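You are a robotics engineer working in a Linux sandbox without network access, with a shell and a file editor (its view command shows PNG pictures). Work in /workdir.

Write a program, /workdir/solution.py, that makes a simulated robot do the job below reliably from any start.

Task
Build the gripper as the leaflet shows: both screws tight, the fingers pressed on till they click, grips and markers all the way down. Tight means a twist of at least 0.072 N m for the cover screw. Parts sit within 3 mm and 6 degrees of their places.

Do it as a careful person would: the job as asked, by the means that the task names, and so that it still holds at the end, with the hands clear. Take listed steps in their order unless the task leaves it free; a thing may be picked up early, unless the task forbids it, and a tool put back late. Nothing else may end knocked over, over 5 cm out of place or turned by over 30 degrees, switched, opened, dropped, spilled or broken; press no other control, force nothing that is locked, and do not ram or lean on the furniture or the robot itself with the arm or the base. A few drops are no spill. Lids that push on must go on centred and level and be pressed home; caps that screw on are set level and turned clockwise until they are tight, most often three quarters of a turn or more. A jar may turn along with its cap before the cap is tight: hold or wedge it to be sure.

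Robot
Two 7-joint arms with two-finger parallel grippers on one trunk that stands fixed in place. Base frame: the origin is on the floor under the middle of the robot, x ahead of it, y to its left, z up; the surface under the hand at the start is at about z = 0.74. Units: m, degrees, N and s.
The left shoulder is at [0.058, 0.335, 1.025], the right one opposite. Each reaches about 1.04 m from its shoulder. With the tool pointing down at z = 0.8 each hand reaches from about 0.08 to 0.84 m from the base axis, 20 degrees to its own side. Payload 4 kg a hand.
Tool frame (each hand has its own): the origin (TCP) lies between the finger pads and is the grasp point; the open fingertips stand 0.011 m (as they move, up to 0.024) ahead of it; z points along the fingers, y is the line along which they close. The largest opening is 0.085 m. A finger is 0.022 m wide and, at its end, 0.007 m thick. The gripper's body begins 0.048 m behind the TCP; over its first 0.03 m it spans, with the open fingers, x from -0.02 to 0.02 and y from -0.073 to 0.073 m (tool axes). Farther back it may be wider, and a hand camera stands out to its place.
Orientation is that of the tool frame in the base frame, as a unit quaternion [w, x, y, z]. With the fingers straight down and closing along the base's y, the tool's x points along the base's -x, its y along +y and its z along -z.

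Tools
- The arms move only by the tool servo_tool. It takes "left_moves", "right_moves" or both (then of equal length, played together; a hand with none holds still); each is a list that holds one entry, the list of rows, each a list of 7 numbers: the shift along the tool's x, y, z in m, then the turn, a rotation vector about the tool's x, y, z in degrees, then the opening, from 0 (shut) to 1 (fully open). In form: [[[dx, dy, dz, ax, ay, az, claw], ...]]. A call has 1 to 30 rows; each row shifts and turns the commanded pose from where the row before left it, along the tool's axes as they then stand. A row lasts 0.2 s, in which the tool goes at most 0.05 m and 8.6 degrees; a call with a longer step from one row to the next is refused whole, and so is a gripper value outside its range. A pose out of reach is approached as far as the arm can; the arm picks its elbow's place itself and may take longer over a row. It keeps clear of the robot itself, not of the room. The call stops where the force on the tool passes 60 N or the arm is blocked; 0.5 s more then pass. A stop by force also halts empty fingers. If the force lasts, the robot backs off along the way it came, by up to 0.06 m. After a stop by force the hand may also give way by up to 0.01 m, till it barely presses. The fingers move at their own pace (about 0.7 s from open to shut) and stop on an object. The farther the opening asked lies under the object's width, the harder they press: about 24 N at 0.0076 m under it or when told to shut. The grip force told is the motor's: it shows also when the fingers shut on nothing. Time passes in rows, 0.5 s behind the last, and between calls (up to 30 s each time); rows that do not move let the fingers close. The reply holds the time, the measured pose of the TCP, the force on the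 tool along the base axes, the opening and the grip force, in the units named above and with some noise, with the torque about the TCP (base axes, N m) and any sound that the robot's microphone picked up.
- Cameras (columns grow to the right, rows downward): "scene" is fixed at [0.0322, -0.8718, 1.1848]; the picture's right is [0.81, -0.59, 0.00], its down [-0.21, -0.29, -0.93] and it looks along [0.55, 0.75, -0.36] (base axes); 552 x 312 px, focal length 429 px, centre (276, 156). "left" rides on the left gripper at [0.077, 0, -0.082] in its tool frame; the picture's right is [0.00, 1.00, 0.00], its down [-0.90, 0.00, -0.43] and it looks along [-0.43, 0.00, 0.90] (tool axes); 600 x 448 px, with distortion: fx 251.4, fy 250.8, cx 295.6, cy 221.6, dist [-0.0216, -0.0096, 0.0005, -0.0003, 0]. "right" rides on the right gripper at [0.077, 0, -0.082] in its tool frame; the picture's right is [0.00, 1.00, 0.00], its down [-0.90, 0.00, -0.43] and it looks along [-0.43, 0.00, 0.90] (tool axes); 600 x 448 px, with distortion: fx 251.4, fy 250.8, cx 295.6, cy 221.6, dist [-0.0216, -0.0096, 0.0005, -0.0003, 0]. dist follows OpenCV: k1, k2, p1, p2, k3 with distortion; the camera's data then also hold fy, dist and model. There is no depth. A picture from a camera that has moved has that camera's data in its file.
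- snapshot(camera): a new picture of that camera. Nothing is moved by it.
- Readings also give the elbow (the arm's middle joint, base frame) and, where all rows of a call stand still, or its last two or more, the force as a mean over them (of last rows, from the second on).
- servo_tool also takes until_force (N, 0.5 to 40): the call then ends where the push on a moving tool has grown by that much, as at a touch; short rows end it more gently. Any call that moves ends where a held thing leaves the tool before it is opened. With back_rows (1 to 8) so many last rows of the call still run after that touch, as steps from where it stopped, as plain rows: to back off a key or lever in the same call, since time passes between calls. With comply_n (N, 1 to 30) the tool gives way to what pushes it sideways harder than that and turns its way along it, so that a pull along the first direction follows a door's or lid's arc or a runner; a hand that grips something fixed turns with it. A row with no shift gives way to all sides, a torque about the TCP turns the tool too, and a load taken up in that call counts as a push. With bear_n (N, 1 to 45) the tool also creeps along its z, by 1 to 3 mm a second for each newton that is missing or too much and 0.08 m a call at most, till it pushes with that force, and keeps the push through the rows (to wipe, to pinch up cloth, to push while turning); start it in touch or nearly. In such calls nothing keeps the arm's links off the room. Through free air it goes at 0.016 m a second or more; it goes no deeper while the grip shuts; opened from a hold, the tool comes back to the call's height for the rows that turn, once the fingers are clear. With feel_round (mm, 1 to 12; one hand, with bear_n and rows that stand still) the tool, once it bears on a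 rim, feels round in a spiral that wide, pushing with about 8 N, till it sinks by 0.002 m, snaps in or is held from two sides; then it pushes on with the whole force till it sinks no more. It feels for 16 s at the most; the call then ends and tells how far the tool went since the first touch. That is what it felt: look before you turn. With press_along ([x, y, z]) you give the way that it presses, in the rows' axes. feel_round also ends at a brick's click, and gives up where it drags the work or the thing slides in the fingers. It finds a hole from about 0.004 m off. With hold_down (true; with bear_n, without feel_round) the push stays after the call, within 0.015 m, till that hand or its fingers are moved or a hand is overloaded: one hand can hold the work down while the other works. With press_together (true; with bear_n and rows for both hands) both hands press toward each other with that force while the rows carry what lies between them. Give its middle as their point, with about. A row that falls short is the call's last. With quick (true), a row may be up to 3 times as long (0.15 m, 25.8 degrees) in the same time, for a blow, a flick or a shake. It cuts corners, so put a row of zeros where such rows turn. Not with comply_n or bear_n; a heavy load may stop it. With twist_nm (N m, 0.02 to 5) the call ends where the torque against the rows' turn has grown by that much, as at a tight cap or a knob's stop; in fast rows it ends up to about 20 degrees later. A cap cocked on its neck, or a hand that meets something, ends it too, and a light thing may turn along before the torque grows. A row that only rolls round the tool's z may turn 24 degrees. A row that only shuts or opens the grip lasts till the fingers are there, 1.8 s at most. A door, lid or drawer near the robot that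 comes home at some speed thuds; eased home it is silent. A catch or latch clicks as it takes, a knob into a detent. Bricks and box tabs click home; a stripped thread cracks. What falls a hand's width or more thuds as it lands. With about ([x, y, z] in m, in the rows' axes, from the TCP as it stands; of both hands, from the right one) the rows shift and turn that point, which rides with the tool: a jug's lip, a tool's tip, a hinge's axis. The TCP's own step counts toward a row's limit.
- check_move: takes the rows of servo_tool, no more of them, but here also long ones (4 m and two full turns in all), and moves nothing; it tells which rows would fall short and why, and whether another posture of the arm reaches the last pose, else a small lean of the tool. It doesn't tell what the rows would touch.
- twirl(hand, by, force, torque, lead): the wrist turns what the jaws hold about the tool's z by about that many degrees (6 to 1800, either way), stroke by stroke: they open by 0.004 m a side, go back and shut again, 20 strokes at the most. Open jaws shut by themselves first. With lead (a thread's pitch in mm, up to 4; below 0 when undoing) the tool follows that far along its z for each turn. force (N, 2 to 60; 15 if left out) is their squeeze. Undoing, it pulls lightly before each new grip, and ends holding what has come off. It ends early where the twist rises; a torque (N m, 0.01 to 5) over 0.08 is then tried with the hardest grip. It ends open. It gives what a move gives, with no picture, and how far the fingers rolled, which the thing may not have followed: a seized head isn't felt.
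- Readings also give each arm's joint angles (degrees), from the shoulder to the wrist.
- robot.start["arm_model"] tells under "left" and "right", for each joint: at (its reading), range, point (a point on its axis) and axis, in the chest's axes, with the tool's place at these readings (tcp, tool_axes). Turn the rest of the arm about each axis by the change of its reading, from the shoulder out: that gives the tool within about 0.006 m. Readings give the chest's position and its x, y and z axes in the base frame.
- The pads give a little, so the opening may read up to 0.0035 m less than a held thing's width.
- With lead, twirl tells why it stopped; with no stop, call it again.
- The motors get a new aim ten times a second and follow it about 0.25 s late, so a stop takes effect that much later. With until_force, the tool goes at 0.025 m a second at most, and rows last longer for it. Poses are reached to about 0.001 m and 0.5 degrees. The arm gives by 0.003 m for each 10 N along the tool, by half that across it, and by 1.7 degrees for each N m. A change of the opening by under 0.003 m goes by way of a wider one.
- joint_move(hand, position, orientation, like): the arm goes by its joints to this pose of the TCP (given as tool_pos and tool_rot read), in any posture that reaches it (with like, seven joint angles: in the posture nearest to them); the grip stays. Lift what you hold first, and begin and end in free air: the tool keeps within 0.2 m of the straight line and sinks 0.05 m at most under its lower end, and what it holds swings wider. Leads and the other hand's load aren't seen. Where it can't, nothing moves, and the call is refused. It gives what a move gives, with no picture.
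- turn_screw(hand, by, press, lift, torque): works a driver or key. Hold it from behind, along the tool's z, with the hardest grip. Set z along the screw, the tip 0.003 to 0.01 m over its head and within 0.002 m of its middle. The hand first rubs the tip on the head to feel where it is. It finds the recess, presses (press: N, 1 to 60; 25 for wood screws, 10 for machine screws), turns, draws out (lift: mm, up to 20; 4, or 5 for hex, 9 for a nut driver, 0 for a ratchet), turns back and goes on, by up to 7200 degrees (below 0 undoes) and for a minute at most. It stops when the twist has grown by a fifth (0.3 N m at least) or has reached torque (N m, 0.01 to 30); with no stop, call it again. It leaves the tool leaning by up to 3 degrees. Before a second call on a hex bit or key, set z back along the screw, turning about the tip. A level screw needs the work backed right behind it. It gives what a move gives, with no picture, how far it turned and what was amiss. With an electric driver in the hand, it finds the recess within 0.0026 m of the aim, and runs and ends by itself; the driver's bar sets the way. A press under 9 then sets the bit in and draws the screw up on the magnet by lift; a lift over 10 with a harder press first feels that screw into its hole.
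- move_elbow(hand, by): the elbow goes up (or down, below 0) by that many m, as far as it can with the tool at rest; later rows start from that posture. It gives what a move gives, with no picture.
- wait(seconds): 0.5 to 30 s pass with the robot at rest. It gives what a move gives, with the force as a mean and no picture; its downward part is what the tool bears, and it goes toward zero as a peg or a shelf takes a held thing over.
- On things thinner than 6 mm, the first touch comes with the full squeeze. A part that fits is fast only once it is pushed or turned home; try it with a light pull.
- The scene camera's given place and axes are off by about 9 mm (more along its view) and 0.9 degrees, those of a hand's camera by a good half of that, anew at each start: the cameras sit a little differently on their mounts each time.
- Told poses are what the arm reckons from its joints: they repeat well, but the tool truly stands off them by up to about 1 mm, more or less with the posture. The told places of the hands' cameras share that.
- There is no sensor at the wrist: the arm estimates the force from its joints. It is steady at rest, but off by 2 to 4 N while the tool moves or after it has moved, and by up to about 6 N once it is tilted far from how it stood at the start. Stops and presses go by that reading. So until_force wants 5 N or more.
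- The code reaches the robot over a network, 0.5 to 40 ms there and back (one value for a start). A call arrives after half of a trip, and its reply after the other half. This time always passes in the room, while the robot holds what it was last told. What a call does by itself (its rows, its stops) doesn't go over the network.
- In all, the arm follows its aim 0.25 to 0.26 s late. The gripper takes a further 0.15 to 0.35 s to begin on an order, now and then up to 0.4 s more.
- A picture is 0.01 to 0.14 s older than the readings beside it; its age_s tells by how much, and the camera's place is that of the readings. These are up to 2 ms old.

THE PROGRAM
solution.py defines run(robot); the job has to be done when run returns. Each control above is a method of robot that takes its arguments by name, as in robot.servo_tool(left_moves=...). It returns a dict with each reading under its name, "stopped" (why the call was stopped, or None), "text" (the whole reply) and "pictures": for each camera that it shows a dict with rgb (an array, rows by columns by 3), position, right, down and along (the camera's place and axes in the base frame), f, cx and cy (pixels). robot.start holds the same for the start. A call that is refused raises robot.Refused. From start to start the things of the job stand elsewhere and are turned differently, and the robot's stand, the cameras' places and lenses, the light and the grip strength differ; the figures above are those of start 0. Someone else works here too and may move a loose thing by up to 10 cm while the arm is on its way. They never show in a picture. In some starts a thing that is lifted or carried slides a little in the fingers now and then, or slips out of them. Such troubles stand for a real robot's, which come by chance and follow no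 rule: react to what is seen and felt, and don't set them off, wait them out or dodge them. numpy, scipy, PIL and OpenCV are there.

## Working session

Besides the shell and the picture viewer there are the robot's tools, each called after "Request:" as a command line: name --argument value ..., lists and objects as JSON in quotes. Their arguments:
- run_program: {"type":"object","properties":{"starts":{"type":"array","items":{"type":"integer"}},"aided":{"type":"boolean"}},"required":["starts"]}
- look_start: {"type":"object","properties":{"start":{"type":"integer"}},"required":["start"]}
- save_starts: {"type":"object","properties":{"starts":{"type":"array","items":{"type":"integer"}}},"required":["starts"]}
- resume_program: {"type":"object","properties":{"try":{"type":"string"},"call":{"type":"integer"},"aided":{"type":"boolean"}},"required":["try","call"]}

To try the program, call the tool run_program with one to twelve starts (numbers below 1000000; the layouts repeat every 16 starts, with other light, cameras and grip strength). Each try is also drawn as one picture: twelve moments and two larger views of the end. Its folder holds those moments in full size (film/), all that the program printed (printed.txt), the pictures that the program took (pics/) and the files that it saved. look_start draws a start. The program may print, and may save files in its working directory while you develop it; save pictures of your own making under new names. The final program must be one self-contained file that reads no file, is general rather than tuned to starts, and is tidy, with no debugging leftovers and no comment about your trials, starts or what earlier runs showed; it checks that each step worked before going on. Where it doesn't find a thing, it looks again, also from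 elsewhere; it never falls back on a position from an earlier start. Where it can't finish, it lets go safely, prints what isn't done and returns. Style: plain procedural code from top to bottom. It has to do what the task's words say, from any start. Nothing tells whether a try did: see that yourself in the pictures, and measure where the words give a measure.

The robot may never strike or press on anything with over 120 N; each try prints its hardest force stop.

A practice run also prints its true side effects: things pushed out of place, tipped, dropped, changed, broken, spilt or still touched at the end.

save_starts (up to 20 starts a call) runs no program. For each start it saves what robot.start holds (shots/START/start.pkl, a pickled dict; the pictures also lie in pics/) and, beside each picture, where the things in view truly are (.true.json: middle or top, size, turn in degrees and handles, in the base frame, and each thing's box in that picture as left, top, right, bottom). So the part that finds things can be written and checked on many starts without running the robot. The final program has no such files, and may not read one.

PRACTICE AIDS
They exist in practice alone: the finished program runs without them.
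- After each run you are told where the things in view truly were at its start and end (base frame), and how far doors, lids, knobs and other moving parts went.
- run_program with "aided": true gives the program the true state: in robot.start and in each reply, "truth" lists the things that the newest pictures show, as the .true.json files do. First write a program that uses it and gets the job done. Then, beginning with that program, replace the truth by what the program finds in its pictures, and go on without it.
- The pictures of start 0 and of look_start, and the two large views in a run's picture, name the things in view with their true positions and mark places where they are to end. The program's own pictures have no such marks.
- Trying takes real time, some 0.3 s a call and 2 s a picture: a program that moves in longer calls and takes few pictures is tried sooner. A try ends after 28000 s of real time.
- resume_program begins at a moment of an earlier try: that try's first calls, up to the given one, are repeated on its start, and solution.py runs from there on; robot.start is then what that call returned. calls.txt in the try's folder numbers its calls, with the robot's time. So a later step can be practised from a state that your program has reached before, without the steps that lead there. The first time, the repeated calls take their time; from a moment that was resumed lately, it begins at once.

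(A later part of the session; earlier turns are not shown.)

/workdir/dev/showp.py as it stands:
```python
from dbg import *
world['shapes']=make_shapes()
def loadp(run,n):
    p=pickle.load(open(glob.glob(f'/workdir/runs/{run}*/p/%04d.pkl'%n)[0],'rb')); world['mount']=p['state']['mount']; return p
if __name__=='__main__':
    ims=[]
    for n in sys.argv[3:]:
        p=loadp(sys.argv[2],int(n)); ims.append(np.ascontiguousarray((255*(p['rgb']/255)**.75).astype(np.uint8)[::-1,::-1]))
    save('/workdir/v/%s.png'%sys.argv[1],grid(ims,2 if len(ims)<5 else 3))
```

```bash
cd /workdir; cp -r src dev/src_050; cat dev/fake.py; cat dev/vb.py; cat dev/h_res.py; cat src/d_vision.py | sed -n 1,192p
```

```text
from dbg import *
import traceback
class Kin:
    class Refused(Exception): pass
    def __init__(s,st): s.start=st; s.r=dict(st); s.r['text']=''; s.r['stopped']=None; s.t=0; s.wide=0; s.T={}; s.need=np.random.uniform(1900,2300)
    def put(s,h,T):
        q=Rotation.from_matrix(T[:3,:3]).as_quat(); s.r[h+'_tool_rot']=[q[3],*q[:3]]; s.r[h+'_tool_pos']=T[:3,3]
    def servo_tool(s,**kw):
        h='left' if 'left_moves' in kw else 'right'; rows=kw[h+'_moves'][0]; T=tool(h); path=[]; assert 1<=len(rows)<=30
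        for r in rows:
            assert norm(np.array(r[:3]))<=.05 and (norm(np.array(r[3:6]))<=8.6 or (norm(np.array(r[:5]))<1e-6 and abs(r[5])<=24)),r
            T=T@twist(np.array(r[:6])*np.repeat([1,np.pi/180],3)); path.append(T)
        q,aw=follow(h,joints(h),path)
        if aw==np.inf: print('   fake: awkward inf',h,q.round())
        s.r[h+'_joint angles']=q; s.put(h,T); s.t+=.2*len(rows)+.5
        s.r[h+'_gripper_width']=max(rows[-1][6]*FULL_WIDTH,s.wide if rows[-1][6]==0 and not world['held'][h] else world['held'][h]['wide'] if world['held'][h] else 0)
        if 'bear_n' in kw:
            s.spin=getattr(s,'spin',0)+sum(r[5] for r in rows); s.r[h+'_ft_torque']=[0,0,.4*(s.spin>s.need)]
            s.put(h,shift(z=.0015-height_over(h,shift(z=COVER_TOP)))@T if 0 else shift(z=.002-(inv(housing()['pose']@shift(z=COVER_TOP))@T@world['held'][h]['in_hand'])[2,3])@T)
            if s.spin>s.need: s.spin=0; OUT.append('q%s'%q.round()[[2,3,6]])
        else: s.r[h+'_ft_torque']=[0,0,0]
        s.r['text']='heard: snap' if 'until_force' in kw else ''; s.r['t']=s.t
        return dict(s.r)
    def move_elbow(s,hand,by):
        q=joints(hand); T0=tool(hand)
        for _ in range(200):
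            T,axes,points=forward(hand,q); J=np.r_[np.cross(axes,T[:3,3]-points).T,axes.T]; n=np.linalg.svd(J)[2][-1]
            z=lambda q:forward(hand,q)[2][3,2]
            n=n*np.sign(z(q+n)-z(q-n)); q2=follow(hand,q+2*n,[T0])[0]
            if z(q2)<=z(q)+1e-5 or (np.abs(q2)>world['arm'][hand]['range'][:,1]-2).any(): break
            q=q2
        s.r[hand+'_joint angles']=q; s.t+=1.5; return dict(s.r,text='')
    def turn_screw(s,**kw): OUT.append('q%s'%joints(kw['hand']).round()[[2,3,6]]); return dict(s.r,text='torque asked for',stopped='the torque asked for')
def say(tag,*a):
    if tag=='TROUBLE': a=(a[0],' '.join(f.name for f in traceback.extract_tb(sys.exc_info()[2]))[7:]); assert sum(o[:2]=='T:' for o in OUT)<2
    if tag in('plan','TROUBLE','brace','recover') and not(tag=='plan' and a[1]<3 and not a[2][2]): OUT.append(tag[0]+':'+(' '.join([a[0][:4],'%.1f'%a[1],a[2][0][0]+('%d'%a[2][2] if a[2][2] else '') if a[2] else '-']) if tag=='plan' else str(a)))
    if tag=='meet': OUT.append('meet %.1f %s'%(a[0],np.array(a[1])))
    if tag=='set_down': OUT.append('SET %s %s'%(a[0]['kind'],np.round(a[1][:2,3],2)))
sol.say=say
_shut=sol.shut_on
def shut_on(hand,wide,opening): world['robot'].wide=wide; return _shut(hand,wide,opening)
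sol.shut_on=shut_on
_grasp=sol.grasp
def grasp(thing,hand,G,wide,opening):
    world['robot'].wide=wide
    if lean(thing['pose']@G,DOWN)>8: OUT.append('tilt%d'%lean(thing['pose']@G,DOWN))
    _grasp(thing,hand,G,wide,opening)
sol.grasp=grasp; sol.look=lambda h:None; sol.own_hand=lambda p:None; sol.fit=lambda s,T,*a:(T,1)
for n in 'confirm check_hold check_work check_train centre_jaw survey check_tip feel_tip'.split(): setattr(sol,n,lambda *a:None)
sol.measure=lambda th,*a:(th['pose'],1); sol.fit_fitted=lambda p,pi,e,*a:(e,1); sol.present=lambda *a:1
sol.check_screw=lambda *a:None; sol.hole_in_cover=lambda p,s:s
if __name__=='__main__':
  for s in map(int,sys.argv[1:]):
    OUT=[]; d=pickle.load(open(glob.glob(f'/workdir/runs/0[01][90]_start{s}/survey.pkl')[0],'rb')); k=Kin(d['start']); setup(k); del d
    world['things']=pickle.load(open(f'found{s}.pkl','rb')); world['flat']=pickle.load(open(f'site{s}.pkl','rb'))[0]; t0=time.time(); world.pop('borrowed',0)
    for th in world['things']:
        if th['kind']=='screwdriver': th.update(pose=th['pose']@turn('z',180)@shift(-.108)@LYING,rest=LYING)
    try: build()
    except Exception as e: OUT.append('FAILED '+repr(e)+' '.join(f.name for f in traceback.extract_tb(e.__traceback__)))
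    print(s,'%.0fs sim %.0f'%(time.time()-t0,k.t),'|'.join(OUT),flush=True)
# python vb.py OUT RUN kind[:index] half call... : zoom on a built (or held/loose) part as the state had it, edges drawn; plain copy beside
from ov import *
def load_state(run,n):
    p=loadp(run,n); st=p['state']; world['table']=st['table']; world['shapes']=make_shapes(); world['shapes']['shell']=world['shapes']['housing']
    world['things']=[dict(kind=k,pose=T,rest=np.eye(4)) for k,T in st['things']]; world['built']=[dict(kind=k,seat=T,root=i) for i,(k,T) in enumerate(st['built'])]
    world['held']={h:None for h in HANDS}; rebuild(); return p
if __name__=='__main__':
    ims=[]; kind,_,idx=sys.argv[3].partition(':'); half=float(sys.argv[4])
    for n in sys.argv[5:]:
        p=load_state(sys.argv[2],int(n))
        if idx:
            part=[b for b in world['built'] if b['kind']==kind][int(idx)]; T=housing()['pose']@part['seat']
            scr=screens(p,T[:3,3],housing())+[(assembled(apart(world['built'],part))['hull'],housing()['pose'])]
        else: T=state_pose(p,kind); scr=[own_hand(p)]
        sh=world['shapes'][kind]; c=project(p,moved(T,[0,0,sh['corners'][:,2].max()*.75]))
        ims+=[draw(p,[(sh,T,scr)],half=half,c=c,size=400,r=.8),draw(p,[(sh,shift(9,9,9),scr)],half=half,c=c,size=400)]
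    save('/workdir/v/%s.png'%sys.argv[1],grid(ims,4))
RES=open('/workdir/dev/res.txt').read().strip()
def setup(robot):
    restore(robot,RES)
    for th in world['things']:
        if th['kind']=='screwdriver' and lean(th['rest'])<1: th.update(pose=th['pose']@turn('z',180)@shift(-.108)@LYING,rest=LYING)
def survey(): pass

# ---------------------------------------------------------------- seeing

def look(hand):
    picture = dict(world["robot"].snapshot(camera=hand)["pictures"][hand])
    picture.update(hand=hand, opening=width(hand), load=world["held"][hand], tool=told_camera(picture) @ inv(world["told_mount"][hand]))
    return picture


def camera(picture):
    return picture["tool"] @ world["mount"][picture["hand"]]


def pixels(picture, seen):
    """Where points, given in the camera's axes, fall in the picture."""
    x, y = (seen[..., k] / seen[..., 2].clip(min=0.01) for k in (0, 1))
    k1, k2, p1, p2, k3 = picture.get("dist", [0] * 5)
    r2 = np.minimum(x * x + y * y, 3)
    scale = 1 + k1 * r2 + k2 * r2 ** 2 + k3 * r2 ** 3
    u, v = x * scale + 2 * p1 * x * y + p2 * (r2 + 2 * x * x), y * scale + p1 * (r2 + 2 * y * y) + 2 * p2 * x * y
    return np.stack([picture["f"] * u + picture["cx"], picture.get("fy", picture["f"]) * v + picture["cy"]], -1) - 0.5


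def project(picture, points):
    return pixels(picture, moved(inv(camera(picture)), points))


def rays(picture, uv):
    """The lines of sight of these pixels, in the camera's axes."""
    lens = np.array([[picture["f"], 0, picture["cx"]], [0, picture.get("fy", picture["f"]), picture["cy"]], [0, 0, 1]])
    xy = cv2.undistortPoints(np.reshape(uv, (-1, 1, 2)) + 0.5, lens, np.array(picture.get("dist", [0.0] * 5)))[:, 0]
    return np.c_[xy, np.ones(len(xy))]


def on_level(picture, uv, z):
    """The points at height z that these pixels show."""
    C = camera(picture)
    sight = rays(picture, uv) @ C[:3, :3].T
    return C[:3, 3] + sight * ((z - C[2, 3]) / sight[:, 2].clip(max=-0.05))[:, None]


def in_frame(picture, uv, border=4):
    return ((uv > border) & (uv < np.array(picture["rgb"].shape[1::-1]) - 1 - border)).all(-1)


def smooth(picture):
    if "smooth" not in picture:
        picture["smooth"] = cv2.GaussianBlur(picture["rgb"].astype(np.float32), (0, 0), 0.6)
    return picture["smooth"]


def sample(image, uv):
    uv = uv.astype(np.float32)
    return cv2.remap(image, uv[..., 0], uv[..., 1], cv2.INTER_CUBIC, borderMode=cv2.BORDER_REPLICATE)


def own_hand(picture):
    """The hand as something that hides the view: its hull and pose."""
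    if "hull" not in picture:
        picture["hull"] = hull_of(hand_solids(picture["opening"], grown=0.8)[:-1])
    return picture["hull"], picture["tool"]


def edges_in_view(picture, shape, T, screens=()):
    """Indices of the shape's edge points that the picture shows. Screens are (hull, pose) pairs that may hide them."""
    C = camera(picture)
    eye = moved(inv(T), C[:3, 3])
    sight = eye - shape["points"]
    outline = (np.sum(sight * shape["face"], 1) > 0) != (np.sum(sight * shape["mate"], 1) > 0)
    k = np.flatnonzero((outline | ~shape["rounded"]) & in_frame(picture, project(picture, moved(T, shape["points"]))))
    for hull, S in [(shape["hull"], T), *screens]:
        if len(k):
            k = k[~hidden(hull, moved(inv(S) @ T, shape["skin"][k]), moved(inv(S), C[:3, 3]))]
    return k


def edge_offsets(picture, uv, across, reach):
    """For each point, how far across its edge the picture's nearest clear edge lies, and how strong that is."""
    s = np.arange(-reach - 1.5, reach + 1.51, 0.25)
    line = uv[:, None] + across[:, None] * s[:, None]
    profile = sum(sample(smooth(picture), line + across[:, None, ::-1] * [k, -k]) for k in (-1, 0, 1)) / 3
    slope, s = norm(profile[:, 4:] - profile[:, :-4]) / (profile[:, 2:-2].mean(2) / 255 + 0.25), s[2:-2]
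    peak = (slope[:, 2:-2] >= slope[:, 1:-3]) & (slope[:, 2:-2] >= slope[:, 3:-1])
    merit = peak * np.sqrt(slope[:, 2:-2]) * np.exp(-0.5 * (s[2:-2] / (0.7 * reach)) ** 2)
    k, row = merit.argmax(1) + 2, np.arange(len(uv))
    a, b, c = slope[row, k - 2], slope[row, k], slope[row, k + 2]
    return s[k] + np.clip(0.25 * (a - c) / np.minimum(a - 2 * b + c, -1e-6), -0.25, 0.25), b * (merit.max(1) > 0)


def evidence(picture, shape, T, k, reach):
    """What the picture says about a small motion of the shape in its own axes: normal equations and edge support.

    Bright areas bloom into their darker neighbours; how far they do is fitted along with the motion."""
    if len(k) < 4:
        return np.zeros((6, 6)), np.zeros(6), np.zeros(0)
    M, points = inv(camera(picture)) @ T, shape["points"][k]
    uv = pixels(picture, moved(M, points))
    rates = np.stack([pixels(picture, moved(M, points + 1e-5 * axis)) - uv for axis in np.eye(3)], 1) / 1e-5
    along = np.sum(rates * shape["along"][k][:, :, None], 1)
    across = unit(along)[:, ::-1] * [1, -1]
    offset, strength = edge_offsets(picture, uv, across, reach)
    gain = np.sum(rates * across[:, None], 2)
    sides = sample(smooth(picture), uv[:, None] + across[:, None] * (offset[:, None] + [-2, 2])[..., None]).mean(2).clip(min=1)
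    bloom = np.c_[np.diff(sides) / sides.sum(1, keepdims=True), np.diff(np.clip((sides - 205) / 40, 0, 1))]
    jacobian = np.c_[gain, np.cross(points, gain), bloom]
    clear = np.clip((strength - 5) / 15, 0, 1)
    weight = clear * np.clip(norm(along) * MM / 2, 0, 1) / (1 + (offset / (0.3 * reach)) ** 2) / 0.6 ** 2
    H, b = jacobian.T @ (jacobian * weight[:, None]), jacobian.T @ (weight * offset)
    share = H[:6, 6:] @ np.linalg.inv(H[6:, 6:] + np.eye(2))
    return H[:6, :6] - share @ H[6:, :6], b[:6] - share @ b[6:], clear * (np.abs(offset) < 0.8)


def adjoint(T):
    """Takes a small motion from a pose's own axes into those that the pose is given in."""
    rot, A = T[:3, :3], np.zeros((6, 6))
    A[:3, :3] = A[3:, 3:] = rot
    A[:3, 3:] = np.cross(T[:3, 3], rot.T).T
    return A


def belief(mm, degrees, axes=np.eye(4)):
    """The information matrix of a pose that is known to within so many mm and degrees along given axes."""
    A = adjoint(inv(axes))
    return A.T @ np.diag(1 / np.r_[np.broadcast_to(mm, 3) * MM, np.radians(np.broadcast_to(degrees, 3))] ** 2) @ A


def loosened(H, b, slack):
    """Normal equations after allowing for an error that all their measurements share."""
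    gain = np.eye(6) - H @ np.linalg.inv(H + slack)
    return gain @ H, gain @ b


def fit(shape, T, views, expected, sureness, reaches=(3, 2, 1.5, 1.2)):
    """Fits a shape's pose to (picture, screens) views and an expected pose. Returns it and the share of edges found."""
    for n, reach in enumerate(reaches):
        if n % 2 == 0:
            shown = [edges_in_view(picture, shape, T, screens) for picture, screens in views]
        H, b, support = sureness.copy(), sureness @ untwist(inv(T) @ expected), []
        for (picture, _), k in zip(views, shown):
            more_H, more_b, found = evidence(picture, shape, T, k, reach)
            more_H, more_b = loosened(more_H, more_b, belief(0.12, 0.2))
            H, b, support = H + more_H, b + more_b, [*support, *found]
        T = T @ twist(np.linalg.solve(H, b))
    return T, np.sum(support) / (len(support) + 5)


def edge_maps(picture):
    """For eight directions, how clearly an edge runs across that direction at or beside each pixel."""
    if "edges" not in picture:
        image = smooth(picture)
        du, dv = (cv2.Sobel(image, cv2.CV_32F, k, 1 - k) / 8 / (image.mean(2, keepdims=True) / 255 + 0.25) for k in (1, 0))
        slopes = np.array([norm(du * np.cos(a) + dv * np.sin(a)) for a in np.arange(8, dtype=np.float32) * np.pi / 8])
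        clear = np.clip(slopes - 1.3 * np.roll(slopes, 4, 0) - 2, 0, None)
        picture["edges"] = np.array([cv2.GaussianBlur(cv2.dilate(c / (c + 12), np.ones((3, 3))), (0, 0), 0.8) for c in clear])
    return picture["edges"]


def slide(picture, shape, T, screens, span):
    """Slides a shape's edges over the picture, by up to span pixels. Returns the best match and its shift in pixels."""
    k = edges_in_view(picture, shape, T, screens)
    if len(k) < 8:
        return 0.0, np.zeros(2)
    k = k[::1 + len(k) // 150]
    uv = project(picture, moved(T, shape["points"][k]))
    along = project(picture, moved(T, shape["points"][k] + 1e-4 * shape["along"][k])) - uv
    direction = np.round(np.arctan2(along[:, 0], -along[:, 1]) * 8 / np.pi).astype(int) % 8
    maps, steps = edge_maps(picture), np.arange(-span, span + 1)
    u, v = (np.clip(np.round(uv[:, [n]]).astype(int) + steps, 0, maps.shape[2 - n] - 1) for n in (0, 1))
    match = maps[direction[:, None, None], v[:, :, None], u[:, None, :]].sum(0) / (len(k) + 5)
    return match.max(), steps[list(np.unravel_index(match.argmax(), match.shape))][::-1]


def calibrate(hand, pictures):
    """Finds where a hand's camera really sits, from its open pads in the mean of several pictures."""
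    told = world["mount"][hand] = world["told_mount"][hand]
    mean = {key: pictures[0][key] for key in ("f", "fy", "cx", "cy", "dist", "hand") if key in pictures[0]}
    mean.update(rgb=np.mean([picture["rgb"] for picture in pictures], 0), tool=np.eye(4))
    opening = pictures[0]["opening"]
    pads, linkage, sight = pads_shape(opening), hull_of(hand_solids(opening, 0.5)[2:-1]), moved(inv(told), [0, 0, 0])
    results = []
    for depth in np.arange(-12, 13, 3) * MM:
        T = shift(*told[:3, :3] @ unit(sight) * depth)
        step = slide(mean, pads, T, [(linkage, T)], 28)[1]
        T = shift(*told[:3, :2] @ step * (sight[2] + depth) / mean["f"]) @ T
        for reaches in ((4, 3, 2), (2, 1.5, 1.2, 1.2)):
            T, support = fit(pads, T, [(mean, [(linkage, T)])], np.eye(4), belief(6, 0.35, told), reaches)
        results.append((support, T))
    support, T = max(results, key=lambda result: result[0])
    if support < 0.55:
        raise Trouble("the " + hand + " camera does not show the fingers clearly")
    world["mount"][hand] = inv(T) @ told
    return support
```

```bash
cd /workdir/dev; python showp.py a 050_start27 42 62 64 66 68 202; ls ../v | tail -3
```

```text
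s5.png
s6.png
scenes.png
```

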